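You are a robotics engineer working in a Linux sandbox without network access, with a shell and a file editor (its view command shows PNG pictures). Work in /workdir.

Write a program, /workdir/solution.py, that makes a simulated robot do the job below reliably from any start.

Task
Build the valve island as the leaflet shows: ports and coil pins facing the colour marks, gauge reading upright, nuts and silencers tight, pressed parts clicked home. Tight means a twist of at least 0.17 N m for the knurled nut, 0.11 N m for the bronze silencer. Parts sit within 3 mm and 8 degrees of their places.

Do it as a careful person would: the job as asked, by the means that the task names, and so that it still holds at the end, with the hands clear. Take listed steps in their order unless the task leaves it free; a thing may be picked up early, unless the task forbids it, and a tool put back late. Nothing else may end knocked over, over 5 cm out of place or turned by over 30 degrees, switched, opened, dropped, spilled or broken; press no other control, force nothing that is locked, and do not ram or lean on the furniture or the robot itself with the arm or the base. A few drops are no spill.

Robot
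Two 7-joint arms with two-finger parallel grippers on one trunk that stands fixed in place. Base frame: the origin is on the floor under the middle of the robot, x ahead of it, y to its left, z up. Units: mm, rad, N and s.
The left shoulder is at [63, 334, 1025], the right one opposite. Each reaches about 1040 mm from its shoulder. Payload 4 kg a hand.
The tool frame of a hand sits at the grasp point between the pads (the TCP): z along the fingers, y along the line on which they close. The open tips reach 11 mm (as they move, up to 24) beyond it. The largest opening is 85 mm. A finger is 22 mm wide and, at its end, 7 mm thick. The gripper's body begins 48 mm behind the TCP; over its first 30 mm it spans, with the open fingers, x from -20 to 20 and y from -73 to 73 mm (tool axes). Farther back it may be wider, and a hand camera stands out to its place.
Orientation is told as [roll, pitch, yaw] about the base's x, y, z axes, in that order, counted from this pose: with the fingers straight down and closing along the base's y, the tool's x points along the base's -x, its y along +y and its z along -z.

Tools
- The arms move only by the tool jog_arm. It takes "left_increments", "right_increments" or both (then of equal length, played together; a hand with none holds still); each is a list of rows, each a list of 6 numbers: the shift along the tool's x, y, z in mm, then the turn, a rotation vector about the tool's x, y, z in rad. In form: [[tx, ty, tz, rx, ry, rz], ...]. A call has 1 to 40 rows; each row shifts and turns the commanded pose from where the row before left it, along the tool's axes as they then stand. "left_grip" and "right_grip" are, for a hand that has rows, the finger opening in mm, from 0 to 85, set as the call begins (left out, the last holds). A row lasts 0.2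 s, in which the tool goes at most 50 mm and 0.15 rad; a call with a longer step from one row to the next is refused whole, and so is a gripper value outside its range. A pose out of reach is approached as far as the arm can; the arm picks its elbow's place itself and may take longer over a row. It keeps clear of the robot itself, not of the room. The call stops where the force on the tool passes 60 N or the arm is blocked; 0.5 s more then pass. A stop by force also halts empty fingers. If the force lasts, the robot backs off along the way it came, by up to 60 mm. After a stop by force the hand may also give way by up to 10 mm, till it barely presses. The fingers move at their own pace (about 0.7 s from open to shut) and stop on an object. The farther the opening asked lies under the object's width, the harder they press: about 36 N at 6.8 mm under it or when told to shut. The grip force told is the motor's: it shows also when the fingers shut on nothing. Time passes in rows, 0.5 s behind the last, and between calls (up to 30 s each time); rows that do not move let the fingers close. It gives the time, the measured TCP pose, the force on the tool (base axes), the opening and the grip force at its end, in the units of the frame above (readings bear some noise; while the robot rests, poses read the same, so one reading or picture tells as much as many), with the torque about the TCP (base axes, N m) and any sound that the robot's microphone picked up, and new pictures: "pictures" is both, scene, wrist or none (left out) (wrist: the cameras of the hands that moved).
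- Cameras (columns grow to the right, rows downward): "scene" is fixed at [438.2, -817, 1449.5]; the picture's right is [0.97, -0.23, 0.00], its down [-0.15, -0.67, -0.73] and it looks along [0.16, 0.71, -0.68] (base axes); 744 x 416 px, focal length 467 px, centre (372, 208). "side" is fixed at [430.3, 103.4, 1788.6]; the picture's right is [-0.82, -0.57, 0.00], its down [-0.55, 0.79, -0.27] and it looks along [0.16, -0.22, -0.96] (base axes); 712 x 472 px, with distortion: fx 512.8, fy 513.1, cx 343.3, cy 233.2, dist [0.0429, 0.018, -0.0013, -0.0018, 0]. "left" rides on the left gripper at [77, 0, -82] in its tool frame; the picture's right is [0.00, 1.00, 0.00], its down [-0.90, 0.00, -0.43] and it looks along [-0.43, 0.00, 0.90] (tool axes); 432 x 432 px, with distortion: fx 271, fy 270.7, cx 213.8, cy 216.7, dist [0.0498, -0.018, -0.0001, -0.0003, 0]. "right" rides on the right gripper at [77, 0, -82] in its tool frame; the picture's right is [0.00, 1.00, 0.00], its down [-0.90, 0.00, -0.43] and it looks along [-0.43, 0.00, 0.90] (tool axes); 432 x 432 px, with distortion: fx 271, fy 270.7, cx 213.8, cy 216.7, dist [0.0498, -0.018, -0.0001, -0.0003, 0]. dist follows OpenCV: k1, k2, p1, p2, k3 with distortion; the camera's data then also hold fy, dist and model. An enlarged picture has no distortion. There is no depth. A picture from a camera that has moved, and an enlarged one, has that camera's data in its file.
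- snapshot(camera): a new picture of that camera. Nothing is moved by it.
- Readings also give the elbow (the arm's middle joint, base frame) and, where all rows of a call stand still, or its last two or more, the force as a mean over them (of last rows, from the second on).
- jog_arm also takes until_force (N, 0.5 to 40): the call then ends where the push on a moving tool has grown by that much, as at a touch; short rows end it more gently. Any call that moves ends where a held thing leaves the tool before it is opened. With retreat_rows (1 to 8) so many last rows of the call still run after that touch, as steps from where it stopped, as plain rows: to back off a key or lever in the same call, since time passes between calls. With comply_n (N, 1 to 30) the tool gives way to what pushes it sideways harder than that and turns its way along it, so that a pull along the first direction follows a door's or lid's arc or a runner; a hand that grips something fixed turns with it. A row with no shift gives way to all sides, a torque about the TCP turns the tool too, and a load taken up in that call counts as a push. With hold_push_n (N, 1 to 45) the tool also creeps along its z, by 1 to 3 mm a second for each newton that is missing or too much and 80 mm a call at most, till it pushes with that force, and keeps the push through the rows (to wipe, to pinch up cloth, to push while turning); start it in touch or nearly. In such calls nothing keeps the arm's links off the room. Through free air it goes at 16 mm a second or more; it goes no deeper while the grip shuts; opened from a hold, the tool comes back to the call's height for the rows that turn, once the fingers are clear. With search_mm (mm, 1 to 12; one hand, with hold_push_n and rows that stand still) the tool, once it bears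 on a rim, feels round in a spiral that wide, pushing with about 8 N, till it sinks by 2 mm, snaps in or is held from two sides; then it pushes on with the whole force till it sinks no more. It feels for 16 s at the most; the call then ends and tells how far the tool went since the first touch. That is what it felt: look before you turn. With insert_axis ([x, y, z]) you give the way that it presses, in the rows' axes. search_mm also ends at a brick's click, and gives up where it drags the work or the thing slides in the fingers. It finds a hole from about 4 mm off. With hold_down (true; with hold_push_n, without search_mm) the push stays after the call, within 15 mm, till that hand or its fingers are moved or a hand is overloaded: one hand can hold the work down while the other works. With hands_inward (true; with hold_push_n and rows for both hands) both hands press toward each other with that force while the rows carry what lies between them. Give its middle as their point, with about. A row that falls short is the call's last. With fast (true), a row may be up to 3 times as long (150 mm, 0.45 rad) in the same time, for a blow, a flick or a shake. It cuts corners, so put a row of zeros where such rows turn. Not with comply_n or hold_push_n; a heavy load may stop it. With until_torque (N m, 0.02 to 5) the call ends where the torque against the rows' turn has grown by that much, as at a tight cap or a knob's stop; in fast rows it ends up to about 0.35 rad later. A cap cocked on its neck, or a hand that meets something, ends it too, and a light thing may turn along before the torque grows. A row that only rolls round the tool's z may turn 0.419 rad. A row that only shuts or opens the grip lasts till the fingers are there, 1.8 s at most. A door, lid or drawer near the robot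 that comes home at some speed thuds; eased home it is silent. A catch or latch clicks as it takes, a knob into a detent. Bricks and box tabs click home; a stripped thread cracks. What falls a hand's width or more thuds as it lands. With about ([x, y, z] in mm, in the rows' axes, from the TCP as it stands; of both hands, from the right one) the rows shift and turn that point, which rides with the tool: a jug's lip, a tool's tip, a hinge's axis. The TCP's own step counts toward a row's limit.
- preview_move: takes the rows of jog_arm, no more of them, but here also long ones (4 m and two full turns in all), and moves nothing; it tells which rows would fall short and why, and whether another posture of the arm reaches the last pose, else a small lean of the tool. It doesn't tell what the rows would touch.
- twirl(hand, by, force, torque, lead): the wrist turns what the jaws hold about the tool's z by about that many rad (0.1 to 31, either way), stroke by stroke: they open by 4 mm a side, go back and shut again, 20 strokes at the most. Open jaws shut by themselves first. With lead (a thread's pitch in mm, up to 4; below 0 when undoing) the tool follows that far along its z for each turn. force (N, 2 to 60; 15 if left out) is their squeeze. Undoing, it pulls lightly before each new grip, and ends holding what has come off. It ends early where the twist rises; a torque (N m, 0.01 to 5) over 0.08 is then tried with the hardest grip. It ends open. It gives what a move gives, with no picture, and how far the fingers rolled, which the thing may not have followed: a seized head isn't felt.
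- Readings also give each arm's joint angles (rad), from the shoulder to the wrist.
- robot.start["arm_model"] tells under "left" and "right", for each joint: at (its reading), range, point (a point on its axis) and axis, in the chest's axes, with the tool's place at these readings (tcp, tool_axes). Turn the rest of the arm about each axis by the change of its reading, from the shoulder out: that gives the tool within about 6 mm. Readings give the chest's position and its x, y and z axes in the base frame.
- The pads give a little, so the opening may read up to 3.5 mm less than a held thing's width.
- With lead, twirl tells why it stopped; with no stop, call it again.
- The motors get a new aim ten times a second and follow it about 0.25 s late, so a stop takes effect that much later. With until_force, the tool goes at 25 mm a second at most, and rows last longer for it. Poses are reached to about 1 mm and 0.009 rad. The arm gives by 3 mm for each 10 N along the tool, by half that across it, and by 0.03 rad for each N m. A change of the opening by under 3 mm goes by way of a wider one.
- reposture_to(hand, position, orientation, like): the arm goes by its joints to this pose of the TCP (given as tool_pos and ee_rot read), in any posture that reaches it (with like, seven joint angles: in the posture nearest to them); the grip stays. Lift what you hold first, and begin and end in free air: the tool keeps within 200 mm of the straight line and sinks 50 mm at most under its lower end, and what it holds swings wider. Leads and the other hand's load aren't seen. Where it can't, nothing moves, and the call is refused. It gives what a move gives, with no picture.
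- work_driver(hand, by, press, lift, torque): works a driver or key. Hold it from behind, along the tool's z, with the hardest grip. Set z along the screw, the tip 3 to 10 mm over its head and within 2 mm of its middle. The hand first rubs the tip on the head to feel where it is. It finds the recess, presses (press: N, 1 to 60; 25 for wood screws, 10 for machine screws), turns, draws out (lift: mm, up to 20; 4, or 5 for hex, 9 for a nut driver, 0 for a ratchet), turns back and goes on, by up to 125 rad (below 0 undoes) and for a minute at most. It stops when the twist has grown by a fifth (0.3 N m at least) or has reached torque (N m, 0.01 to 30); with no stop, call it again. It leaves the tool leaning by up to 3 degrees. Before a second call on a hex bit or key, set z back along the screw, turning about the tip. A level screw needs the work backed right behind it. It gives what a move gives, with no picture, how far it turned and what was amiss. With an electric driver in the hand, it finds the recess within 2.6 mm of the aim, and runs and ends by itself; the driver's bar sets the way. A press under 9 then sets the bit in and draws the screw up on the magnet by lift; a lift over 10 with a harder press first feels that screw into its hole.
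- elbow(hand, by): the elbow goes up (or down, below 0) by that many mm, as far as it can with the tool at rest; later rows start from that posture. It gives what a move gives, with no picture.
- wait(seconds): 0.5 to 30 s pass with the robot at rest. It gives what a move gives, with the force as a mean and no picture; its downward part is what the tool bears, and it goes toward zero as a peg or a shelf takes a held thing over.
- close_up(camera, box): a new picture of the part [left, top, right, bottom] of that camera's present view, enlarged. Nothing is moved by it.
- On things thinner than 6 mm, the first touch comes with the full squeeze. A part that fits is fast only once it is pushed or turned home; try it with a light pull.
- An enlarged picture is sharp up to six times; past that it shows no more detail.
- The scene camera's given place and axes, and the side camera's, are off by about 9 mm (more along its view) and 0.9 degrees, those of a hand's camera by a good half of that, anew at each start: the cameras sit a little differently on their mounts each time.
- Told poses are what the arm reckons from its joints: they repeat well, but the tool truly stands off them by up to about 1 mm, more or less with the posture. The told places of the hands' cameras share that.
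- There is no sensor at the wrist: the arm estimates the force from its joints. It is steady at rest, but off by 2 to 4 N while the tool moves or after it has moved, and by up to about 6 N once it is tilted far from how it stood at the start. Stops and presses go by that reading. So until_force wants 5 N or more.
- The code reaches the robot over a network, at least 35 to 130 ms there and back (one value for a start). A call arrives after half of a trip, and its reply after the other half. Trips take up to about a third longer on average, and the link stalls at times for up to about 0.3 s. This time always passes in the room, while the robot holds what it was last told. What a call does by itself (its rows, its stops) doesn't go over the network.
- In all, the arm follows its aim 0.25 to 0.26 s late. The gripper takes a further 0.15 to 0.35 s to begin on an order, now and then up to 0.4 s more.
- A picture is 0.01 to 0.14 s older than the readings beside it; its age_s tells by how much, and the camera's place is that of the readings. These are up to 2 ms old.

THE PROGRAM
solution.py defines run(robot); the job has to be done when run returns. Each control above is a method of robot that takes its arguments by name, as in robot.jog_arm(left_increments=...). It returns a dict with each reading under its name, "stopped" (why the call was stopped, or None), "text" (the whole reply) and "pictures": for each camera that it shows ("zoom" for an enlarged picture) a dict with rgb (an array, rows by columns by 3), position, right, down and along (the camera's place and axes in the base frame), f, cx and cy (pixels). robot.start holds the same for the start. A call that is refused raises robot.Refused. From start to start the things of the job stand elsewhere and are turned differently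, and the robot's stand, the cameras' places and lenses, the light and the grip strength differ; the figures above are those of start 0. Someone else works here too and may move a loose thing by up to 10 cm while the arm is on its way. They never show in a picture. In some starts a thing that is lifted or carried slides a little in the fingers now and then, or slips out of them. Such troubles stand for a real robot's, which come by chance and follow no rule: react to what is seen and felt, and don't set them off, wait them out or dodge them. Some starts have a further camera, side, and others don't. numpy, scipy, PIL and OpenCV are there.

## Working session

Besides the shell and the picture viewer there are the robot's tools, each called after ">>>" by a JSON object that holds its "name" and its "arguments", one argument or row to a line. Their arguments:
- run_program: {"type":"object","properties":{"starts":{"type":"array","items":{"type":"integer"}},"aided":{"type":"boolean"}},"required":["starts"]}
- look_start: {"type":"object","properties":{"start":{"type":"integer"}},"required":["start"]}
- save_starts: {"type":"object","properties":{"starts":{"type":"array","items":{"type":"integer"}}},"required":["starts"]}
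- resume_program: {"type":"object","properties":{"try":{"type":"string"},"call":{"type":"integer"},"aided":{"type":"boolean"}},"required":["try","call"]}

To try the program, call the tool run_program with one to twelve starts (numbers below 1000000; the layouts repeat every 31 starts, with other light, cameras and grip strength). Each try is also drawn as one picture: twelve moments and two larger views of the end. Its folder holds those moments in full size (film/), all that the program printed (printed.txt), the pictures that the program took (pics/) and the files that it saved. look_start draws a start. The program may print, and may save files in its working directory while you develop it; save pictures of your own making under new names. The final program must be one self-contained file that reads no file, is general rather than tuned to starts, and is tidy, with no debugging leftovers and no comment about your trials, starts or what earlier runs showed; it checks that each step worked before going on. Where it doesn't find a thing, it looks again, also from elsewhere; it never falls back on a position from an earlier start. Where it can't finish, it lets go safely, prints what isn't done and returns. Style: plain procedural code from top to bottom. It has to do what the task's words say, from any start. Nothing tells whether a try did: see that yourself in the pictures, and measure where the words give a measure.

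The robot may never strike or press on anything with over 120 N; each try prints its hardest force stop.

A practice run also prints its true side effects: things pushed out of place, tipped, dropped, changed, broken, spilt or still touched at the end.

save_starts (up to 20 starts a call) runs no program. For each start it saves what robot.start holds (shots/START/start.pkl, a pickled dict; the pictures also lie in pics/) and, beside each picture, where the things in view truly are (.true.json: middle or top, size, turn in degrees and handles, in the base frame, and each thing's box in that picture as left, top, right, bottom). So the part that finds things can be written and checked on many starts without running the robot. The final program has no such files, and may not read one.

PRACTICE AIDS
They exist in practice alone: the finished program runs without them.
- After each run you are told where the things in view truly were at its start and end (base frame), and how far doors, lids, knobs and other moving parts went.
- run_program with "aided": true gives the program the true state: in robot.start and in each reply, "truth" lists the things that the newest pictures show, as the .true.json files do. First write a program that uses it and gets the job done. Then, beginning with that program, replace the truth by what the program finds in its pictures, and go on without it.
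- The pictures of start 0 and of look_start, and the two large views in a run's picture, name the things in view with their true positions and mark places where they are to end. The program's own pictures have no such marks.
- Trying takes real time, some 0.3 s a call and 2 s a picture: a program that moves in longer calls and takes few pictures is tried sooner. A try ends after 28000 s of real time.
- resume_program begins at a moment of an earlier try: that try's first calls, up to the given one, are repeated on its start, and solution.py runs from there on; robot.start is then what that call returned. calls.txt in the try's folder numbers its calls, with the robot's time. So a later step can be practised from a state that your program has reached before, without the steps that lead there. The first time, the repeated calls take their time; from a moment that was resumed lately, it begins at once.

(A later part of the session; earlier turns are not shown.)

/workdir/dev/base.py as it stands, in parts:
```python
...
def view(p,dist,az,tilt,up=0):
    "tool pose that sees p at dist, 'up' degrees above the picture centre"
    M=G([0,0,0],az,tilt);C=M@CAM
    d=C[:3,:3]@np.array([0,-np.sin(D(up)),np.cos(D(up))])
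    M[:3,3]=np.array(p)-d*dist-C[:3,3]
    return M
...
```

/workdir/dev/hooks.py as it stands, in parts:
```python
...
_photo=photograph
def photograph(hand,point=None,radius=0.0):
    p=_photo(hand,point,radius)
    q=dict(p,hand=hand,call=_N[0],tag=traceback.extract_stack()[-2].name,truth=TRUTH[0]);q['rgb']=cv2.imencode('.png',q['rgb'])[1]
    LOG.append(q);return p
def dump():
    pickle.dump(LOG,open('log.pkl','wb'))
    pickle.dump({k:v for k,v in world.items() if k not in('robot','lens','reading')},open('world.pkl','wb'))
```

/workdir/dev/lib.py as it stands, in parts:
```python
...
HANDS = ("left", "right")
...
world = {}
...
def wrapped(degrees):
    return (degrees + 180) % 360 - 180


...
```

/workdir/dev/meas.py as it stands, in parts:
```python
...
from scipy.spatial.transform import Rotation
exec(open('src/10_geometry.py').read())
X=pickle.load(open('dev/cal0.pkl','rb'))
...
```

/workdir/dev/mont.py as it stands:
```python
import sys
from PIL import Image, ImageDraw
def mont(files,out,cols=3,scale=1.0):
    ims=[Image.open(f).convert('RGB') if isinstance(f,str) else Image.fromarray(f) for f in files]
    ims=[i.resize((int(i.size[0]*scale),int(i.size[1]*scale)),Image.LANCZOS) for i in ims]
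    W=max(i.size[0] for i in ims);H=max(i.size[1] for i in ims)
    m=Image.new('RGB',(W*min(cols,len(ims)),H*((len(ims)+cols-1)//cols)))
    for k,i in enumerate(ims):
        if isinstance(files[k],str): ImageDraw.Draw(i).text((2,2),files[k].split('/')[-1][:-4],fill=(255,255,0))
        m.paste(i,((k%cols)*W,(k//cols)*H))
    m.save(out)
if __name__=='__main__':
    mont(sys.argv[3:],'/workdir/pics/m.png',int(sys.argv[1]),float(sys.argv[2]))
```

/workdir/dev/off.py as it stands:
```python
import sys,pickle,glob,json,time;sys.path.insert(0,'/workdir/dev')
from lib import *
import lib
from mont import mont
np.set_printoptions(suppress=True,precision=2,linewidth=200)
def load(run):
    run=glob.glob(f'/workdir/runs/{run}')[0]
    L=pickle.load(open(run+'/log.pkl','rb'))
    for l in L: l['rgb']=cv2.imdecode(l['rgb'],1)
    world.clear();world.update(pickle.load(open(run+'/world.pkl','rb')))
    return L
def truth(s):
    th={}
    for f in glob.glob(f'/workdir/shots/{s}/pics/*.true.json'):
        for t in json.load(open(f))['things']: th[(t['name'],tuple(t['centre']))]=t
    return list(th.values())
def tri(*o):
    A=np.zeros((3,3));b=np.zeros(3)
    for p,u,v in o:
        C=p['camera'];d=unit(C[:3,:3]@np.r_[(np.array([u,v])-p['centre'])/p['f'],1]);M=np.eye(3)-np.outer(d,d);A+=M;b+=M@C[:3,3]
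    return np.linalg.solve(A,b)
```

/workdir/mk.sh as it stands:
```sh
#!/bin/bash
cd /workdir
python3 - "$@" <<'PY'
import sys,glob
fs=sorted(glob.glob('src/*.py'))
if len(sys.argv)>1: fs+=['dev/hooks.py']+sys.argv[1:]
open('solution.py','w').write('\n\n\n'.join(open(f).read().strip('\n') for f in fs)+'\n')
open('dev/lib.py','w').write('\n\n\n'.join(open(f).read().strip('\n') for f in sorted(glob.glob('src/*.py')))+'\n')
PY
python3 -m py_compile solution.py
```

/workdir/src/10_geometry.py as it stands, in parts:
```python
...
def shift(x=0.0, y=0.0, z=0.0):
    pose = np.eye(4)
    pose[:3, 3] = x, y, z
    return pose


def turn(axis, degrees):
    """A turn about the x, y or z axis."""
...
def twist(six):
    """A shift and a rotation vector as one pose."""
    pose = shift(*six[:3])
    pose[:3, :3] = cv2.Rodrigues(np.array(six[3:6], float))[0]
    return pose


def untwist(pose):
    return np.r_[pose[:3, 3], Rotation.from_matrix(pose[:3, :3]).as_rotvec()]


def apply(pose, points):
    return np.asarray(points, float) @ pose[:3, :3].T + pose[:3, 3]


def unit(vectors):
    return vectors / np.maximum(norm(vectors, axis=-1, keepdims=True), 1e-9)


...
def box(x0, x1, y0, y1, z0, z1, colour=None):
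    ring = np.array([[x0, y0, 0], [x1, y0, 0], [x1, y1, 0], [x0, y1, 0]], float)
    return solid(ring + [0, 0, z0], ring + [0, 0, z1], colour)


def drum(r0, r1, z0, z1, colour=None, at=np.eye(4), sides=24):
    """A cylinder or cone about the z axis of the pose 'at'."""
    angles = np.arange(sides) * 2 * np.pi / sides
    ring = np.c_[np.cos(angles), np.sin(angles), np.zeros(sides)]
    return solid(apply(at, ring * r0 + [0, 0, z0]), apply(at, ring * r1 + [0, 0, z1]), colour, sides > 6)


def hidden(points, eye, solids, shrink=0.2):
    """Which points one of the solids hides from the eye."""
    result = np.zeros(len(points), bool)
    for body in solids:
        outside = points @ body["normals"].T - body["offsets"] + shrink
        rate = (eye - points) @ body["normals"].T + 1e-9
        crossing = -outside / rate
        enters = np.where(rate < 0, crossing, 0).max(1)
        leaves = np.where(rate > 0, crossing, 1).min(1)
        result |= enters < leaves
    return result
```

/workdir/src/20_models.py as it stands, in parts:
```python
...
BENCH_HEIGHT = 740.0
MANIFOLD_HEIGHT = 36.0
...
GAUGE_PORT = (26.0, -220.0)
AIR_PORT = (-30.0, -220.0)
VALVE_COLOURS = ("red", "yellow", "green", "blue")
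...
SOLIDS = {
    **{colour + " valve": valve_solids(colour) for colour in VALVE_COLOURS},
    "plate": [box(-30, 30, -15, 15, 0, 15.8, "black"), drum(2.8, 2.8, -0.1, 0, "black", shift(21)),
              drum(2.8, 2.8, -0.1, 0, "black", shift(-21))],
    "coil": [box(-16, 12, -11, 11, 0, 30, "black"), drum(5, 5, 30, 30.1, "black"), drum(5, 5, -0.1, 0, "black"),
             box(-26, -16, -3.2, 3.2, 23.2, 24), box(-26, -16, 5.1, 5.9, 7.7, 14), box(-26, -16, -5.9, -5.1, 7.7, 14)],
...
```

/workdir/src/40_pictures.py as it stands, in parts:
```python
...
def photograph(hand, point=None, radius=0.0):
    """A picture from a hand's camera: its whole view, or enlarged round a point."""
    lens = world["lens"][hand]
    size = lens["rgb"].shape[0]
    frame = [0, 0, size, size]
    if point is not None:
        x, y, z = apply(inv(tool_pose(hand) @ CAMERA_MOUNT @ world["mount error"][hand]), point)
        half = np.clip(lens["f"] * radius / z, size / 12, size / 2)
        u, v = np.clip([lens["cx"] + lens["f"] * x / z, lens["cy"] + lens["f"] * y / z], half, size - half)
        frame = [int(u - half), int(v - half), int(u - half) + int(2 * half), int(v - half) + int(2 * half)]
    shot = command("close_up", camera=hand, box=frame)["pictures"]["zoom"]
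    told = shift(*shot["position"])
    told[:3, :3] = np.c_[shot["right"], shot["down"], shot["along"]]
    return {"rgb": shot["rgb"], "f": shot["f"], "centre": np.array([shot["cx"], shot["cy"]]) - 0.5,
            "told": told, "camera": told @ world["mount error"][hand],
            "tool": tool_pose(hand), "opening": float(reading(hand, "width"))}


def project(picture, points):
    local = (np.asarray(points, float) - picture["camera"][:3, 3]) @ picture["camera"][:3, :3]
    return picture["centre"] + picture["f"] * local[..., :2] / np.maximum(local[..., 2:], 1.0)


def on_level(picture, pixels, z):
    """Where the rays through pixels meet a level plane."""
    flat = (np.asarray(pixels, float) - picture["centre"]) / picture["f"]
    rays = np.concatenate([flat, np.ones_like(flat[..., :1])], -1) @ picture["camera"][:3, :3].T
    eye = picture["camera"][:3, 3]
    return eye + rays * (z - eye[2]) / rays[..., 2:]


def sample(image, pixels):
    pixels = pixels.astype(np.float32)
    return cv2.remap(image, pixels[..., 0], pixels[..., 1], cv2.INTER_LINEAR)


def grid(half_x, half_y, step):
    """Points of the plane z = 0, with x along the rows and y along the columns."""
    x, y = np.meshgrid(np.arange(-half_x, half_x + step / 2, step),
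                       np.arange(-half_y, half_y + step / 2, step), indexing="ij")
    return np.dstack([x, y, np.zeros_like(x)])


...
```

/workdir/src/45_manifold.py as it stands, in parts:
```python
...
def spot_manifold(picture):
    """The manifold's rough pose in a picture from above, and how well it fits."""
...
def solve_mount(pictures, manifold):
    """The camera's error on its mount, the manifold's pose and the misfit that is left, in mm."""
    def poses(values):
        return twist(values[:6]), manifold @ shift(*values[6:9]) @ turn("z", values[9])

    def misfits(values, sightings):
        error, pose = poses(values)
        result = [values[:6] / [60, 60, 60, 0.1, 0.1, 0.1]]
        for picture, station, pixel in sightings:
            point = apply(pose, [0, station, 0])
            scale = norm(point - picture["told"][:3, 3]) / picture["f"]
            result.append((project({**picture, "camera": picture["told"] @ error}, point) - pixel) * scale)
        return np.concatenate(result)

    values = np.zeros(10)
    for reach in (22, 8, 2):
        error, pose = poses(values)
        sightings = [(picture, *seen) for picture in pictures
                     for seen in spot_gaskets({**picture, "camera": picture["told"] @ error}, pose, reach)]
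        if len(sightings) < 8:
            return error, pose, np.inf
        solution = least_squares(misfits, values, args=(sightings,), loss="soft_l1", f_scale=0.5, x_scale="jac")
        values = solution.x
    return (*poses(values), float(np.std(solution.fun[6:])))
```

View /workdir/pics/m.png

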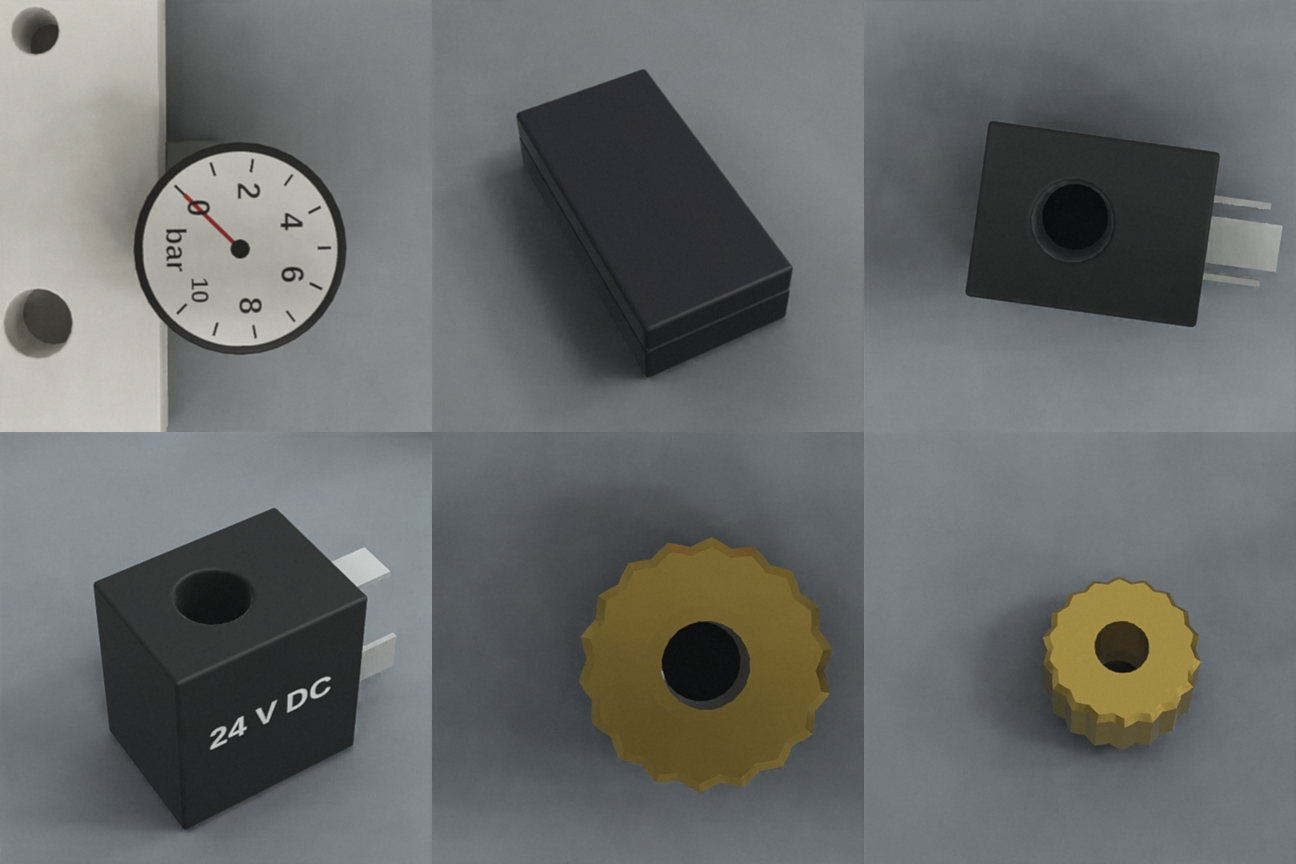

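```bash
cd /workdir && python3 - <<'E'
import re
p='src/10_geometry.py';s=open(p).read()
s=s.replace('''def hidden(points''','''def placed(solids, pose):
    """The solids' corners and faces once they stand at a pose."""
    result = []
    for body in solids:
        normals = body["normals"] @ pose[:3, :3].T
        result.append({"corners": apply(pose, body["corners"]), "normals": normals,
                       "offsets": body["offsets"] + normals @ pose[:3, 3], "colour": body["colour"]})
    return result


def corners_of(solids):
    return np.vstack([body["corners"] for body in solids])


def tilt_of(pose):
    return np.degrees(np.arccos(np.clip(pose[..., 2, 2], -1, 1)))


def hidden(points''')
open(p,'w').write(s)
p='src/45_manifold.py';s=open(p).read()
s=s.replace('''        result = [values[:6] / [60, 60, 60, 0.1, 0.1, 0.1]]
''','''        result = [values[:6] / [60, 60, 60, 0.1, 0.1, 0.1], values[8:9]]
''').replace('solution.fun[6:]','solution.fun[7:]')
open(p,'w').write(s)
E
cat >> src/20_models.py <<'E'


KEY_COLOUR = {**{colour + " valve": colour for colour in VALVE_COLOURS}, "plate": "black", "coil": "black",
              "nut": "yellow", "silencer": "bronze", "coupling": "blue", "gauge": "white"}
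ROUND = ("nut", "silencer", "coupling", "gauge")
NEEDLE_HEADING = 135.0      # where the gauge's needle rests when its dial reads upright

# What is fixed to the bench, in the manifold's frame.
BENCH = box(-274, 226, -651, 545, -37, -36)
MANIFOLD = box(-52, 52, -250, 135, -36, 0)
BLOCK = box(-48, 67, -432, -317, -36, -16)
SCREW_TABS = [box(24, 46, -265, 151, -36, -31), box(-46, -24, -265, 151, -36, -31), box(-1, 20, -446, -303, -36, -31)]
WALL = box(224, 400, -800, 700, -36, 900)

# The leaflet's frame lies at the middle of its lower edge, its z running up the sheet.
LEAFLET_LEAN = 15.0
LEAFLET = box(0, 3, -210, 210, 0, 303)
LEAFLET_FOOT = placed([box(0, 121, -210, 210, 0, 3)], turn("y", -LEAFLET_LEAN))[0]


def middle_of(kind):
    """The middle of a part's coloured body."""
    return next(body for body in SOLIDS[kind] if body["colour"])["corners"].mean(0)


def fingertip(opening):
    """How far the fingertips reach beyond the TCP."""
    return np.sqrt(57.15 ** 2 - (opening / 2 - 5) ** 2) - 32.8


def finger_solids(opening):
    tip, inner = fingertip(opening), opening / 2
    finger = [box(-11, 11, inner, inner + 7.5, tip - 38, tip), box(-9, 9, inner, inner + 13, tip - 40, tip - 8),
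              box(-19.5, 19.5, 0, inner + 27, -75, tip - 38)]
    return finger + placed(finger, turn("z", 180))
E
cat > src/42_edges.py <<'E'
def silhouette(picture, solids, grow=0):
    """The pixels that the solids cover."""
    mask = np.zeros(picture["rgb"].shape[:2], np.uint8)
    for body in solids:
        corners = body["corners"]
        depth = apply(inv(picture["camera"]), corners)[:, 2] - 10
        if depth.min() < 0:
            cuts = [a + (b - a) * da / (da - db) for a, da in zip(corners, depth) if da > 0
                    for b, db in zip(corners, depth) if db < 0]
            corners = np.vstack([corners[depth > 0], *cuts])
        if len(corners):
            hull = cv2.convexHull(np.round(16 * project(picture, corners)).astype(np.int32))
            cv2.fillConvexPoly(mask, hull, 1, cv2.LINE_8, 4)
    return cv2.dilate(mask, disc(grow)) > 0


def disc(radius):
    return (norm(grid(int(radius), int(radius), 1), axis=2) <= radius + 0.3).astype(np.uint8)


def outline(picture, solids, pose, screens):
    """Points of the edges that show, the edges' directions, and the share that no screen hides."""
    eye = apply(inv(pose), picture["camera"][:3, 3])
    edges = np.vstack([body["edges"] for body in solids])
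    first, second = (np.sum((eye - edges[:, :3]) * edges[:, k:k + 3], 1) > 0 for k in (6, 9))
    edges = edges[(first != second) | (first & (edges[:, 12] == 0))]
    edges = edges[~hidden(edges[:, :3], eye, solids)]
    points = apply(pose, edges[:, :3])
    pixels = project(picture, points)
    shows = (pixels > 3).all(1) & (pixels < len(picture["rgb"]) - 4).all(1)
    shows &= ~hidden(points + 2 * unit(picture["camera"][:3, 3] - points), picture["camera"][:3, 3], screens, -0.5)
    return points[shows], edges[shows, 3:6] @ pose[:3, :3].T, shows.mean()


def fit_edges(picture, kind, pose, screens, play, axes=np.eye(4), reaches=(4.0, 2.0, 1.0)):
    """Draws a part's pose to the edges in a picture.

    'play' is how far it may shift along and turn about the axes (mm, degrees). Gives the pose, the
    share of its edges that the picture bears out, and the share that is in view.
    """
    stiffness = np.diag(1 / np.maximum(np.r_[play[:3], np.radians(play[3:])], 1e-4) ** 2)
    frame = axes.copy()
    frame[:3, 3] = apply(pose, middle_of(kind))
    pixel = apply(inv(picture["camera"]), frame[:3, 3])[2] / picture["f"]
    step = max(pixel / 2, 0.15)
    guess, change, score, share = pose, np.zeros(6), 0.0, 0.0
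    for reach in reaches:
        points, directions, share = outline(picture, SOLIDS[kind], pose, screens)
        if len(points) < 15:
            return guess, 0.0, share
        pixels = project(picture, points)
        along = (project(picture, points + 0.1 * directions) - pixels) * 10 * pixel
        across = unit(along)[:, ::-1] * [1, -1]
        offsets = step * np.arange(-int(2 * reach / step) - 4, int(2 * reach / step) + 5)
        profiles = sample(picture["tones"], pixels[:, None] + across[:, None] * offsets[:, None] / pixel)
        slopes = norm(profiles[:, 4:] - profiles[:, :-4], axis=2)
        before, slopes, after = slopes[:, :-2], slopes[:, 1:-1], slopes[:, 2:]
        peaks = (slopes > before) & (slopes >= after)
        offsets = offsets[3:-3] + peaks * step * (after - before) / (4 * slopes - 2 * before - 2 * after + 1e-6)
        strength = peaks * slopes ** 2 / (slopes ** 2 + FAINT_EDGE ** 2)
        rates = np.stack([np.sum((project(picture, apply(frame @ twist(nudge) @ inv(frame), points)) - pixels)
                                 * across, 1) for nudge in 1e-3 * np.eye(6)], 1) * 1e3 * pixel
        lengths, begun = norm(along, axis=1), change
        for width in np.geomspace(reach, max(reach * 0.4, 0.7 * pixel), 6):
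            misses = offsets - (rates @ (change - begun))[:, None]
            votes = strength * np.exp(-0.5 * (misses / width) ** 2)
            weights = votes * (lengths / (votes.sum(1) + 0.3))[:, None] / (0.5 + width) ** 2
            change = change + np.linalg.solve((rates.T * weights.sum(1)) @ rates + stiffness,
                                              rates.T @ np.sum(weights * misses, 1) - stiffness @ change)
        pose = frame @ twist(change) @ inv(frame) @ guess
        score = float(votes.max(1) @ lengths / lengths.sum())
    return pose, score, share
E
cat > src/50_finding.py <<'E'
# ---------------------------------------------------------------- finding the things

def find_leaflet(pictures):
    """The leaflet's pose: where its white margin stands out most from what is round it."""
    along = np.linspace(-200, 200, 21)
    rim = [[0, y, 1] for y in along] + [[0, 210 * side, z] for side in (-1, 1) for z in range(8, 70, 6)]
    inward = np.array([[0, 0, 4.0]] * len(along) + [[0, -2.5 * np.sign(y), 0] for _, y, _ in rim[len(along):]])
    best = world["bench"] @ shift(100, -52, -MANIFOLD_HEIGHT)
    for span, count in ((30.0, 10), (3.0, 3)):
        steps = np.linspace(-span, span, 2 * count + 1)
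        poses = np.array([best @ shift(x, y) @ turn("z", a / 5) for x in steps for y in 1.3 * steps for a in steps])
        sheets = poses @ turn("y", LEAFLET_LEAN)
        contrast = np.zeros(len(poses))
        for picture in pictures:
            grey = picture["tones"].mean(2)
            inside, outside = (sample(grey, project(picture, (rim + side * inward) @ sheets[:, :3, :3].transpose(0, 2, 1)
                                                    + sheets[:, None, :3, 3])) for side in (1, -1))
            contrast += np.sum(np.clip(inside - outside, -1, 3) * (inside * outside > 10), 1)
        best = poses[contrast.argmax()]
    return best @ turn("y", LEAFLET_LEAN)


def fixtures():
    return placed([MANIFOLD, BLOCK], world["bench"]) + placed([LEAFLET], world["leaflet"])


def fingers_in(picture):
    return placed(finger_solids(picture["opening"]), picture["tool"])


def screens_for(picture, point, own=None):
    """What may stand between the camera and a part at this point."""
    near = [part for part in world["parts"] if part is not own and norm(part["pose"][:3, 3] - point) < 130]
    return fingers_in(picture) + fixtures() + [body for part in near for body in solids_of(part)[:4]]


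def solids_of(part):
    return placed(SOLIDS[part["kind"]], part["pose"])


def colour_maps(picture):
    """For each colour of the parts: 1 where it shows, 0 where not, 1/2 where a fixed thing has it too."""
    bench, leaflet = world["bench"], world["leaflet"]
    fingers = silhouette(picture, fingers_in(picture), 7)
    pale = silhouette(picture, fixtures() + placed([LEAFLET_FOOT], leaflet), 2)
    elsewhere = ~silhouette(picture, placed([BENCH], bench))
    elsewhere = cv2.dilate(elsewhere.astype(np.uint8), disc(5)) > 0
    printed = silhouette(picture, placed([box(0, 1, -205, 205, 40, 303)], leaflet))
    marks = silhouette(picture, placed([box(-53, -43, -121, 121, -14, 0)], bench), 2)
    rings = silhouette(picture, placed([drum(9, 9, 0, 2, at=shift(*port)) for port in (GAUGE_PORT, AIR_PORT)], bench), 2)
    dark = silhouette(picture, placed([box(-15, 15, -117, 117, -1, 0)], bench), 2)
    known = {"white": pale, "black": marks | dark | fingers, "blue": marks | rings}

    rgb = picture["tones"] ** 2
    bare = ~(fingers | pale | elsewhere)
    rgb = rgb / np.median(rgb[bare] if bare.sum() > 2000 else rgb[~fingers], 0) * np.float32([0.96, 1.0, 1.06])
    hue, saturation, value = cv2.split(cv2.cvtColor(rgb, cv2.COLOR_RGB2HSV))
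    shows = {"red": (abs(wrapped(hue)) < 16) & (saturation > 0.35),
             "bronze": (hue > 18) & (hue < 40) & (saturation > 0.25),
             "yellow": (hue >= 40) & (hue < 70) & (saturation > 0.2),
             "green": (hue > 110) & (hue < 175) & (saturation > 0.27),
             "blue": (hue > 205) & (hue < 240) & (saturation > 0.35),
             "black": (value < 0.62) & (saturation < 0.3),
             "white": (value > 1.35) & (saturation < 0.2)}
    return {colour: (mask * np.where(known.get(colour, marks) | printed | elsewhere, 0.5, 1)).astype(np.float32)
            for colour, mask in shows.items()}


def settled(kind, pose, level):
    """The pose raised or lowered till the part rests on a level."""
    return shift(z=level - apply(pose, corners_of(SOLIDS[kind]))[:, 2].min()) @ pose


def attitudes(kind, upright):
    """The ways in which a part can stand, or else lie or lean."""
    if upright:
        tilts = [np.eye(4)]
    elif kind in ROUND:
        tilts = [turn("y", angle) for angle in ((90, 180) if kind == "nut" else (30, 60, 90, 180))]
    else:
        tilts = [turn("x", 90), turn("x", -90), turn("y", 90)] + [turn("x", 180)] * (kind in ("coil", "plate"))
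    return [turn("z", heading) @ tilt for tilt in tilts
            for heading in ([0] if kind in ROUND and abs(tilt[2, 2]) > 0.99 else range(0, 360, 12))]


def stencil(window, kind, pose):
    """1 where the part shows its key colour and -1 round that, scaled so that a full match sums to 1."""
    mask = np.zeros(window["rgb"].shape[:2], np.uint8)
    for body in sorted(placed(SOLIDS[kind], pose), key=lambda body: body["corners"][:, 2].mean()):
        hull = cv2.convexHull(np.round(16 * project(window, body["corners"])).astype(np.int32))
        cv2.fillConvexPoly(mask, hull, int(body["colour"] == KEY_COLOUR[kind]), cv2.LINE_8, 4)
    return (2 * mask.astype(np.float32) - cv2.dilate(mask, STENCIL_RING)) / max(mask.sum(), 100)


def window_on(picture, point, half):
    """A square of the picture round a point, at one pixel to the mm."""
    f = apply(inv(picture["camera"]), point)[2]
    window = {"camera": picture["camera"], "f": f, "centre": np.zeros(2), "rgb": grid(half, half, 1)}
    window["centre"] = half - project(window, point)
    window["pixels"] = picture["centre"] + (window["rgb"][..., 1::-1] + half - window["centre"]) * picture["f"] / f
    return window


def examine(picture, maps, kind, pose, level, screens):
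    """Fits a part that rests near this pose, and scores it by its edges and colour."""
    leans = kind in ROUND and 10 < tilt_of(pose) < 80
    pose, edges, share = fit_edges(picture, kind, pose, screens, [6, 6, 0, 10 * leans, 10 * leans, 12])
    pose = settled(kind, pose, level)
    window = window_on(picture, apply(pose, middle_of(kind)), 45)
    colour = float(np.sum(stencil(window, kind, pose) * (sample(maps[KEY_COLOUR[kind]], window["pixels"]))))
    return {"kind": kind, "pose": pose, "level": level, "score": edges * max(colour, 0), "share": share,
            "range": window["f"], "fitted": False, "dbg": (edges, colour)}


def identify(picture, maps, colour, pixel, upright, level=BENCH_HEIGHT):
    """The part that best explains a patch of colour."""
    found = []
    for kind in (kind for kind in SOLIDS if KEY_COLOUR[kind] == colour):
        point = on_level(picture, pixel, level + (middle_of(kind)[2] if upright else 15))
        small, large = window_on(picture, point, 42), window_on(picture, point, 66)
        patch = sample(maps[colour], large["pixels"])
        guesses = []
        for attitude in attitudes(kind, upright):
            pose = settled(kind, shift(*point) @ attitude @ shift(*-middle_of(kind)), level)
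            _, score, _, corner = cv2.minMaxLoc(cv2.matchTemplate(patch, stencil(small, kind, pose), cv2.TM_CCORR))
            middle = apply(pose, middle_of(kind))
            guesses.append((score, shift(*on_level(large, project(small, middle) + corner, middle[2]) - middle) @ pose))
        guesses.sort(key=lambda guess: -guess[0])
        screens = screens_for(picture, point)
        found += [examine(picture, maps, kind, pose, level, screens) for score, pose in guesses[:8] if score > 0.45]
    return max(found, key=lambda part: part["score"], default=None)
E
python3 - <<'E'
p='/workdir/src/40_pictures.py';s=open(p).read()
s=s.replace('''def photograph(''','''FAINT_EDGE = 1.0        # a step in tone that counts as half an edge


def tones(rgb):
    """The picture smoothed, with its dark tones spread."""
    return np.sqrt(cv2.GaussianBlur(rgb.astype(np.float32), (0, 0), 0.7))


def photograph(''').replace('''"told": told,''','''"tones": tones(shot["rgb"]), "told": told,''')
open(p,'w').write(s)
p='/workdir/src/50_finding.py';s=open(p).read()
s=s.replace('STENCIL_RING','np.ones((7, 7), np.uint8)');open(p,'w').write(s)
p='/workdir/dev/off.py';s=open(p).read()
s=s.replace("l['rgb']=cv2.imdecode(l['rgb'],1)","l['rgb']=cv2.imdecode(l['rgb'],1);l['tones']=tones(l['rgb'])")
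s+='''
def draw(p,items,scale=1,im=None):
    im=cv2.resize(p['rgb'],None,fx=scale,fy=scale,interpolation=cv2.INTER_CUBIC)
    for sol,P in items:
        for u,v in (project(p,outline(p,sol,P,[])[0])+.5)*scale-.5: cv2.circle(im,(int(round(u*8)),int(round(v*8))),3,(255,0,255),-1,cv2.LINE_AA,3)
    return im
NAMES={'solenoid coil':'coil','knurled nut':'nut','blanking plate':'plate','bronze silencer':'silencer','air coupling':'coupling'}
def tpose(t):
    k=NAMES.get(t['name'],t['name'])
    return k,shift(t['centre'][0],t['centre'][1],t['foot_top_z'][0])@turn('z',t['yaw']+90)@shift(4 if 'valve' in k else 7 if k=='coil' else 0)
'''
open(p,'w').write(s)
p='/workdir/dev/hooks.py';s=open(p).read()
s=s.replace("q['rgb']=cv2.imencode","q.pop('tones');q['rgb']=cv2.imencode");open(p,'w').write(s)
E
./mk.sh && cat > dev/recal.py <<'E'
import sys;sys.path.insert(0,'dev')
from off import *
ims=[];out={}
for s in (0,4,5,14,15):
    L=load(f'007_start{s}');sc,M=spot_manifold(L[0])
    for h in HANDS:
        e,P,r=solve_mount([l for l in L if l['tag']=='cal' and l['hand']==h],M);world['mount error'][h]=e;world['manifold'][h]=P
        print(s,h,untwist(e)[:3],P[:3,3],round(np.degrees(untwist(P)[5]),2),round(r,2))
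    for l in L: l['camera']=l['told']@world['mount error'][l['hand']]
    world['bench']=world['manifold']['left'];t=time.time()
    world['leaflet']=find_leaflet([l for l in L if l['tag']=='survey']);print(apply(inv(world['bench']),world['leaflet'][:3,3]),np.degrees(untwist(world['leaflet'])[5]),time.time()-t)
    ims+=[draw(L[i],[([LEAFLET],world['leaflet'])]) for i in (10,20)]
    out[s]=([l for l in L if l['tag']!='leaf'],dict(world))
pickle.dump(out,open('dev/surv.pkl','wb'))
mont(ims,'pics/m.png',5,.6)
E
python3 dev/recal.py
```

```text
0 left [-4.61 -1.65  9.91] [768.28 -26.61 776.16] 0.4 0.13
0 right [ 2.32  0.43 -4.76] [767.97 -26.61 776.03] 0.5 0.12
[102.99 -53.3  -36.  ] -0.194219819970732 0.5751852989196777
4 left [-0.55 -3.67  5.12] [718.67  24.09 776.35] 0.27 0.08
4 right [-0.91  3.91  2.62] [718.24  24.15 775.19] 0.17 0.22
[100.05 -39.   -36.  ] -1.9198743106824467 0.49965357780456543
5 left [-2.58 -1.43 -9.05] [717.49  23.82 776.18] 0.19 0.18
5 right [ 2.59 -0.92 -3.06] [717.83  23.45 776.02] 0.01 0.07
[110.  -55.9 -36. ] -0.013600682986483884 0.49474048614501953
14 left [ 0.94 -0.51 -1.96] [718.77 -74.18 775.12] 0.79 0.17
14 right [-0.12 -5.68 -3.04] [717.24 -75.93 776.25] 0.3 0.17
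[ 96.   -71.51 -36.  ] 1.584615465704293 0.6976165771484375
15 left [3.17 3.31 9.51] [618.97  74.08 776.14] 0.28 0.08
15 right [-0.68 -1.62 -6.04] [618.88  73.91 775.82] 0.36 0.16
[ 94.  -32.5 -36. ] 0.27881334460695184 0.6175417900085449
```

View /workdir/pics/m.png

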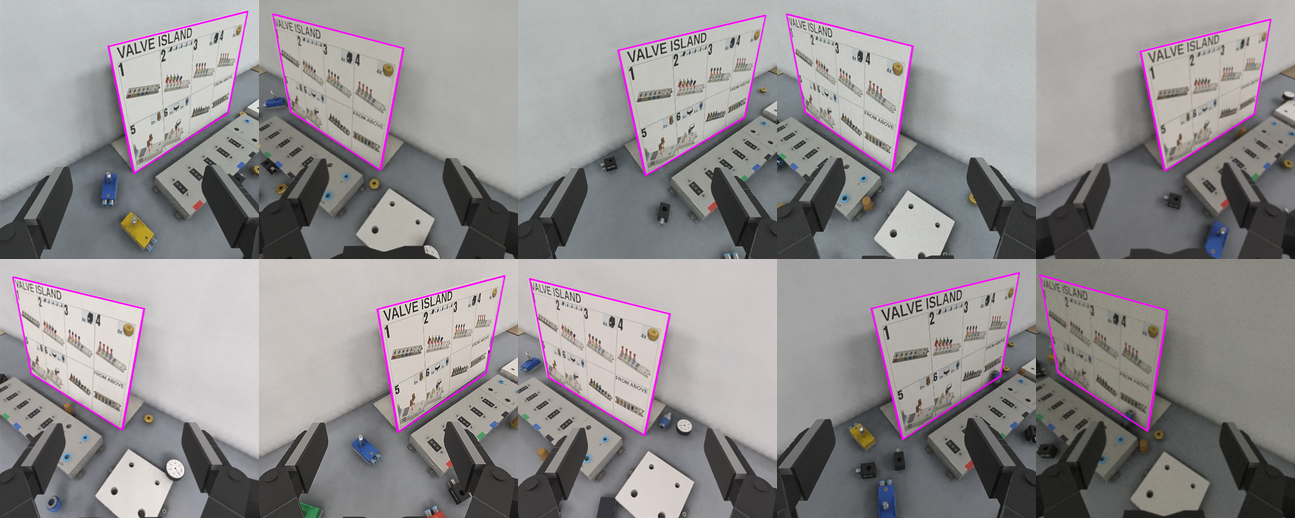

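```bash
cd /workdir && cat >> src/50_finding.py <<'E'


def take_stock(picture):
    """Brings the list of loose parts up to date with what a picture shows."""
    maps = colour_maps(picture)
    for part in [part for part in world["parts"] if not part["fitted"]]:
        screens = screens_for(picture, part["pose"][:3, 3], part)
        if outline(picture, SOLIDS[part["kind"]], part["pose"], screens)[2] > 0.8:
            seen = examine(picture, maps, part["kind"], part["pose"], part["level"], screens)
            if seen["score"] < 0.6 * LEAST_SCORE and seen["range"] < 1.3 * part["range"]:
                forget(part)
            elif seen["score"] > LEAST_SCORE and seen["score"] / seen["range"] > 0.9 * part["score"] / part["range"]:
                part.update(seen)
    explained = silhouette(picture, [body for part in world["parts"] for body in solids_of(part)], 4)
    blur = 4 * picture["f"] / (picture["camera"][2, 3] - BENCH_HEIGHT)
    for colour in ("white", "red", "green", "blue", "bronze", "yellow", "black"):
        seeds = cv2.GaussianBlur(maps[colour] * ~explained, (0, 0), blur)
        while seeds.max() > 0.6:
            pixel = cv2.minMaxLoc(seeds)[3]
            part = identify(picture, maps, colour, pixel, True)
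            if part is None or part["score"] < SURE_SCORE:
                other = identify(picture, maps, colour, pixel, False)
                if other and (part is None or other["score"] > 1.15 * part["score"]):
                    part = other
            if DBG: print('   seed', colour, pixel, part and (part["kind"], round(part["score"], 2), np.round(part["dbg"], 2), round(part["share"], 2), round(tilt_of(part["pose"]))))
            cv2.circle(seeds, pixel, int(4 * blur), 0, -1)
            if part and part["score"] > LEAST_SCORE and part["share"] > 0.5:
                world["parts"].append(part)
                explained |= silhouette(picture, solids_of(part), 4)
                seeds[explained] = 0


def forget(part):
    world["parts"] = [other for other in world["parts"] if other is not part]
LEAST_SCORE=0.25
SURE_SCORE=0.5
DBG=0
E
./mk.sh && cat > dev/tsurv.py <<'E'
import sys;sys.path.insert(0,'dev')
from off import *
D=pickle.load(open('dev/surv.pkl','rb'))
lib.DBG=len(sys.argv)==2
for s in map(int,sys.argv[1:]):
    L,w=D[s];world.clear();world.update(w);world['parts']=[];t=time.time()
    S=[l for l in L if l['tag']=='survey']
    for i,l in enumerate(S):
        if lib.DBG: print('pic',i)
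        take_stock(l)
    print('start',s,round(time.time()-t),'s',len(world['parts']));T=[tpose(t) for t in truth(s)];o=[]
    for p in world['parts']:
        c=[(norm(P[:2,3]-p['pose'][:2,3]),k,P) for k,P in T if k==p['kind']]
        d,k,P=min(c,key=lambda a:a[0]) if c else (0,0,np.eye(4))
        o.append(f"{p['kind']} {p['score']:.2f} e{p['dbg'][0]:.2f} t{tilt_of(p['pose']):.0f} d{d:.1f}"+('' if p['kind'] in ROUND else f" a{np.degrees(untwist(inv(P)@p['pose'])[5]):.0f}"))
    print(' | '.join(o))
    mont([draw(l,[(SOLIDS[p['kind']],p['pose']) for p in world['parts']]) for l in S],f'pics/s{s}.png',4)
E
python3 dev/tsurv.py 0
```

```text
pic 0Traceback (most recent call last):
  File "/workdir/dev/tsurv.py", line 10, in <module>
    take_stock(l)
    ~~~~~~~~~~^^^
  File "/workdir/dev/lib.py", line 668, in take_stock
    part = identify(picture, maps, colour, pixel, True)
  File "/workdir/dev/lib.py", line 642, in identify
    _, score, _, corner = cv2.minMaxLoc(cv2.matchTemplate(patch, stencil(small, kind, pose), cv2.TM_CCORR))
                                        ~~~~~~~~~~~~~~~~~^^^^^^^^^^^^^^^^^^^^^^^^^^^^^^^^^^^^^^^^^^^^^^^^^
cv2.error: OpenCV(4.12.0) /io/opencv/modules/imgproc/src/templmatch.cpp:1168: error: (-215:Assertion failed) (depth == CV_8U || depth == CV_32F) && type == _templ.type() && _img.dims() <= 2 in function 'matchTemplate'
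```

```bash
cd /workdir && sed -i 's/ \/ max(mask.sum(), 100)/ \/ max(int(mask.sum()), 100)/' src/50_finding.py && ./mk.sh && python3 dev/tsurv.py 0 | sed 's/np.float64//g; s/array//g'
```

```text
pic 0
   seed white (324, 431) ('gauge', 0.0, ([0.  , 0.44]), (0.0), 60)
   seed white (360, 431) None
   seed white (336, 423) ('gauge', 0.0, ([0.  , 0.42]), (0.0), 60)
   seed white (310, 430) ('gauge', 0.0, ([0.  , 0.48]), (0.0), 60)
   seed green (0, 342) ('green valve', 0.29, ([0.58, 0.5 ]), (0.13), 0)
   seed green (13, 348) ('green valve', 0.3, ([0.64, 0.47]), (0.13), 0)
   seed green (1, 356) ('green valve', 0.29, ([0.57, 0.51]), (0.13), 0)
   seed green (14, 362) ('green valve', 0.3, ([0.64, 0.47]), (0.13), 0)
   seed green (27, 345) ('green valve', 0.29, ([0.58, 0.5 ]), (0.13), 0)
   seed green (12, 334) ('green valve', 0.29, ([0.59, 0.5 ]), (0.13), 0)
   seed green (28, 359) ('green valve', 0.29, ([0.58, 0.5 ]), (0.13), 0)
   seed blue (65, 153) ('blue valve', 0.46, ([0.52, 0.89]), (1.0), 0)
   seed yellow (71, 253) ('yellow valve', 0.42, ([0.49, 0.86]), (0.86), 0)
   seed yellow (186, 404) ('nut', 0.0, ([0.  , 0.76]), (0.0), 0)
   seed black (315, 312) ('coil', 0.31, ([0.76, 0.41]), (0.39), 0)
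   seed black (323, 182) ('plate', 0.28, ([0.38, 0.74]), (0.48), 90)
   seed black (304, 182) ('plate', 0.28, ([0.38, 0.74]), (0.48), 90)
   seed black (289, 182) ('plate', 0.28, ([0.38, 0.74]), (0.62), 90)
   seed black (337, 183) ('plate', 0.27, ([0.36, 0.74]), (0.34), 90)
   seed black (245, 183) ('plate', 0.27, ([0.37, 0.74]), (0.64), 90)
   seed black (226, 183) ('plate', 0.31, ([0.46, 0.67]), (0.41), 90)
   seed black (357, 183) ('plate', 0.24, ([0.33, 0.73]), (0.33), 90)
   seed black (205, 183) ('plate', 0.33, ([0.46, 0.71]), (0.58), 90)
   seed black (191, 184) ('plate', 0.32, ([0.47, 0.68]), (0.41), 90)
   seed black (378, 182) ('plate', 0.25, ([0.36, 0.7 ]), (0.48), 90)
   seed black (392, 183) ('plate', 0.24, ([0.34, 0.69]), (0.47), 90)
   seed black (407, 183) ('plate', 0.26, ([0.39, 0.66]), (0.48), 90)
   seed black (431, 183) ('plate', 0.21, ([0.38, 0.54]), (0.39), 90)
   seed black (25, 325) None
   seed black (301, 308) ('coil', 0.31, ([0.76, 0.41]), (0.39), 0)
   seed black (329, 310) ('coil', 0.3, ([0.74, 0.41]), (0.39), 0)
pic 1
   seed red (13, 222) ('red valve', 0.34, ([0.52, 0.64]), (0.64), 0)
   seed green (0, 112) ('green valve', 0.29, ([0.47, 0.63]), (0.62), 0)
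   seed blue (413, 198) ('coupling', 0.27, ([0.45, 0.6 ]), (0.52), 17)
   seed yellow (386, 90) ('nut', 0.47, ([0.59, 0.79]), (1.0), 0)
   seed yellow (184, 175) ('nut', 0.42, ([0.56, 0.75]), (1.0), 0)
   seed black (345, 146) ('coil', 0.24, ([0.32, 0.75]), (1.0), 0)
   seed black (256, 182) ('coil', 0.51, ([0.59, 0.86]), (1.0), 0)
   seed black (359, 141) ('coil', 0.24, ([0.32, 0.75]), (1.0), 0)
   seed black (298, 73) ('coil', 0.48, ([0.66, 0.73]), (1.0), 0)
   seed black (369, 74) ('plate', 0.15, ([0.34, 0.44]), (0.55), 90)
   seed black (339, 159) ('coil', 0.24, ([0.32, 0.75]), (1.0), 0)
   seed black (331, 145) ('coil', 0.24, ([0.32, 0.75]), (1.0), 0)
   seed black (284, 71) ('coil', 0.49, ([0.66, 0.74]), (0.72), 0)
   seed black (356, 155) ('coil', 0.57, ([0.73, 0.79]), (1.0), 0)
   seed black (342, 132) ('coil', 0.5, ([0.63, 0.8 ]), (0.94), 0)
   seed black (382, 68) ('plate', 0.17, ([0.41, 0.42]), (0.76), 90)
   seed black (356, 68) ('coil', 0.11, ([0.25, 0.44]), (0.88), 0)
pic 2
   seed black (412, 39) None
   seed black (414, 53) None
   seed black (413, 12) None
pic 3
   seed black (413, 215) ('coil', 0.06, ([0.14, 0.42]), (0.71), 90)
   seed black (414, 201) ('coil', 0.05, ([0.12, 0.42]), (0.69), 90)
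   seed black (431, 181) None
   seed black (414, 236) ('coil', 0.05, ([0.13, 0.41]), (0.7), 90)
   seed black (412, 261) None
   seed black (393, 40) None
   seed black (317, 125) None
   seed black (416, 275) None
pic 4
   seed white (294, 331) ('gauge', 0.04, ([0.09, 0.47]), (0.28), 0)
   seed white (279, 335) ('gauge', 0.0, ([0.  , 0.69]), (0.0), 0)
   seed white (289, 345) ('gauge', 0.07, ([0.14, 0.46]), (0.24), 0)
   seed white (272, 348) ('gauge', 0.05, ([0.1 , 0.48]), (0.28), 0)
   seed white (246, 350) ('gauge', 0.0, ([0.  , 0.67]), (0.0), 0)
   seed white (260, 356) ('gauge', 0.0, ([0.  , 0.67]), (0.0), 0)
   seed white (282, 358) ('gauge', 0.0, ([0.  , 0.69]), (0.03), 0)
   seed white (276, 371) ('gauge', 0.0, ([0.  , 0.69]), (0.0), 0)
   seed white (287, 380) ('gauge', 0.0, ([0. , 0.7]), (0.0), 0)
   seed white (282, 394) ('gauge', 0.0, ([0.  , 0.69]), (0.0), 0)
   seed white (303, 342) ('gauge', 0.0, ([0. , 0.7]), (0.0), 0)
   seed white (298, 389) ('gauge', 0.0, ([0. , 0.7]), (0.0), 0)
   seed white (288, 407) ('gauge', 0.0, ([0. , 0.7]), (0.0), 0)
   seed white (210, 375) ('gauge', 0.0, ([0.  , 0.66]), (0.0), 0)
   seed white (293, 367) ('gauge', 0.0, ([0.  , 0.69]), (0.0), 0)
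   seed white (298, 417) ('gauge', 0.0, ([0.  , 0.64]), (0.0), 0)
   seed white (237, 361) ('gauge', 0.0, ([0.  , 0.67]), (0.0), 0)
   seed white (309, 398) ('gauge', 0.0, ([0. , 0.7]), (0.0), 0)
   seed white (223, 365) ('gauge', 0.0, ([0.  , 0.66]), (0.0), 0)
   seed white (197, 369) ('gauge', 0.0, ([0.  , 0.66]), (0.0), 0)
   seed white (259, 342) ('gauge', 0.0, ([0.  , 0.67]), (0.0), 0)
   seed white (262, 370) ('gauge', 0.0, ([0.  , 0.66]), (0.0), 0)
   seed white (266, 329) ('gauge', 0.0, ([0.  , 0.66]), (0.0), 0)
   seed white (271, 385) ('gauge', 0.0, ([0.  , 0.64]), (0.0), 0)
   seed white (308, 328) ('gauge', 0.0, ([0.  , 0.69]), (0.0), 0)
   seed white (237, 339) ('gauge', 0.0, ([0.  , 0.67]), (0.0), 0)
   seed white (391, 324) ('gauge', 0.03, ([0.07, 0.43]), (0.56), 90)
   seed white (284, 321) ('gauge', 0.01, ([0.01, 0.67]), (0.19), 0)
   seed white (304, 430) ('gauge', 0.0, ([0.  , 0.62]), (0.0), 0)
   seed white (404, 332) ('gauge', 0.03, ([0.07, 0.42]), (0.56), 90)
   seed white (302, 356) ('gauge', 0.0, ([0.  , 0.69]), (0.03), 0)
   seed white (272, 404) ('gauge', 0.0, ([0.  , 0.64]), (0.0), 0)
   seed white (317, 344) ('gauge', 0.0, ([0.  , 0.69]), (0.0), 0)
   seed white (227, 351) ('gauge', 0.0, ([0.  , 0.65]), (0.0), 0)
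   seed white (304, 376) ('gauge', 0.0, ([0.  , 0.69]), (0.0), 0)
   seed white (248, 371) ('gauge', 0.0, ([0.  , 0.67]), (0.0), 0)
   seed white (213, 355) ('gauge', 0.0, ([0.  , 0.66]), (0.0), 0)
   seed white (298, 317) ('gauge', 0.0, ([0.01, 0.69]), (0.17), 0)
   seed white (183, 370) ('gauge', 0.0, ([0.  , 0.63]), (0.0), 0)
   seed white (414, 431) None
   seed white (94, 429) None
   seed white (282, 420) ('gauge', 0.0, ([0.  , 0.65]), (0.0), 0)
   seed yellow (321, 187) ('nut', 0.42, ([0.57, 0.75]), (1.0), 0)
   seed yellow (244, 406) None
   seed black (105, 184) ('plate', 0.18, ([0.26, 0.7 ]), (0.46), 90)
   seed black (151, 185) ('plate', 0.14, ([0.21, 0.66]), (0.53), 90)
   seed black (123, 185) ('plate', 0.18, ([0.25, 0.7 ]), (0.34), 90)
   seed black (166, 185) ('plate', 0.15, ([0.23, 0.66]), (0.48), 90)
   seed black (137, 184) ('plate', 0.18, ([0.25, 0.69]), (0.41), 90)
   seed black (224, 184) ('plate', 0.2, ([0.34, 0.6 ]), (0.24), 90)
   seed black (239, 184) ('plate', 0.2, ([0.34, 0.6 ]), (0.34), 90)
   seed black (192, 185) ('plate', 0.12, ([0.18, 0.64]), (0.44), 90)
   seed black (210, 185) ('plate', 0.2, ([0.33, 0.6 ]), (0.24), 90)
   seed black (253, 185) ('plate', 0.18, ([0.3, 0.6]), (0.34), 90)
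   seed black (91, 185) ('plate', 0.21, ([0.3 , 0.71]), (0.5), 90)
   seed black (216, 218) None
   seed black (267, 187) ('plate', 0.12, ([0.24, 0.52]), (0.42), 90)
   seed black (216, 269) None
pic 5
   seed bronze (348, 244) ('silencer', 0.43, ([0.5 , 0.85]), (1.0), 0)
   seed yellow (243, 198) ('nut', 0.38, ([0.54, 0.7 ]), (1.0), 0)
   seed yellow (7, 67) None
   seed black (350, 170) ('coil', 0.52, ([0.6 , 0.86]), (1.0), 0)
   seed black (431, 211) None
   seed black (344, 25) None
   seed black (345, 4) None
   seed black (345, 39) None
   seed black (346, 53) None
pic 6
   seed white (225, 16) ('gauge', 0.34, ([0.54, 0.64]), (0.76), 0)
   seed bronze (201, 116) ('silencer', 0.42, ([0.49, 0.87]), (1.0), 0)
   seed black (205, 205) ('plate', 0.69, ([0.79, 0.88]), (1.0), 0)
   seed black (55, 8) None
   seed black (56, 58) None
   seed black (55, 72) None
pic 7
   seed black (0, 185) ('plate', 0.12, ([0.24, 0.49]), (0.26), 90)
   seed black (14, 186) ('plate', 0.27, ([0.49, 0.54]), (0.44), 90)
   seed black (29, 186) ('plate', 0.29, ([0.52, 0.55]), (0.6), 90)
   seed black (58, 206) ('plate', 0.33, ([0.6 , 0.56]), (0.22), 90)
   seed black (221, 220) None
   seed black (57, 220) ('plate', 0.1, ([0.22, 0.44]), (0.34), 90)
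   seed black (192, 262) None
   seed black (143, 175) None
start 0 50 s 22
blue valve 0.46 e0.52 t0 d0.5 a1 | yellow valve 0.42 e0.48 t0 d2.2 a1 | plate 0.28 e0.38 t90 d515.7 a86 | plate 0.27 e0.37 t90 d529.0 a86 | plate 0.33 e0.46 t90 d562.5 a86 | red valve 0.48 e0.54 t0 d1.5 a1 | green valve 0.46 e0.51 t0 d0.5 a-0 | nut 0.47 e0.59 t0 d1.0 | nut 0.42 e0.56 t0 d0.6 | coil 0.51 e0.59 t0 d0.3 a1 | coil 0.48 e0.66 t0 d0.9 a1 | coil 0.49 e0.66 t0 d0.9 a1 | coil 0.57 e0.65 t0 d0.4 a1 | coil 0.50 e0.63 t0 d1.1 a-1 | nut 0.45 e0.59 t0 d1.5 | silencer 0.41 e0.49 t0 d1.0 | nut 0.38 e0.54 t0 d0.8 | coil 0.53 e0.64 t0 d1.1 a1 | gauge 0.54 e0.64 t0 d0.0 | silencer 0.42 e0.49 t0 d0.2 | plate 0.69 e0.79 t0 d0.3 a-180 | plate 0.29 e0.52 t90 d304.9 a-115
```

```bash
cd /workdir && cat > t.py <<'E'
import sys;sys.path.insert(0,'dev')
from off import *
D=pickle.load(open('dev/surv.pkl','rb'));ims=[]
for s,i in ((0,0),(0,1),(5,0),(15,0),(15,7),(14,6)):
    L,w=D[s];world.clear();world.update(w);l=[l for l in L if l['tag']=='survey'][i]
    bench, leaflet = world["bench"], world["leaflet"];picture=l
    fingers = silhouette(picture, fingers_in(picture), 7)
    pale = silhouette(picture, fixtures() + placed([LEAFLET_FOOT], leaflet), 2)
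    elsewhere = ~silhouette(picture, placed([BENCH], bench))
    rgb=l['tones']**2;rgb=rgb/np.median(rgb[~(fingers|pale|elsewhere)],0);v=rgb.mean(2)
    o=l['rgb'].copy()
    for t,c in((.7,(0,0,255)),(.6,(0,255,255)),(.5,(0,200,0)),(.42,(255,255,0)),(.35,(255,0,0))): o[v<t]=c
    a=l['rgb'].copy()
    for m in (fingers,pale,elsewhere): a[m&~(cv2.erode(m.astype('uint8'),None)>0)]=255,0,255
    ims+=[a,o]
mont(ims,'pics/m.png',4,.85)
E
python3 t.py
```

```text
(no output)
```

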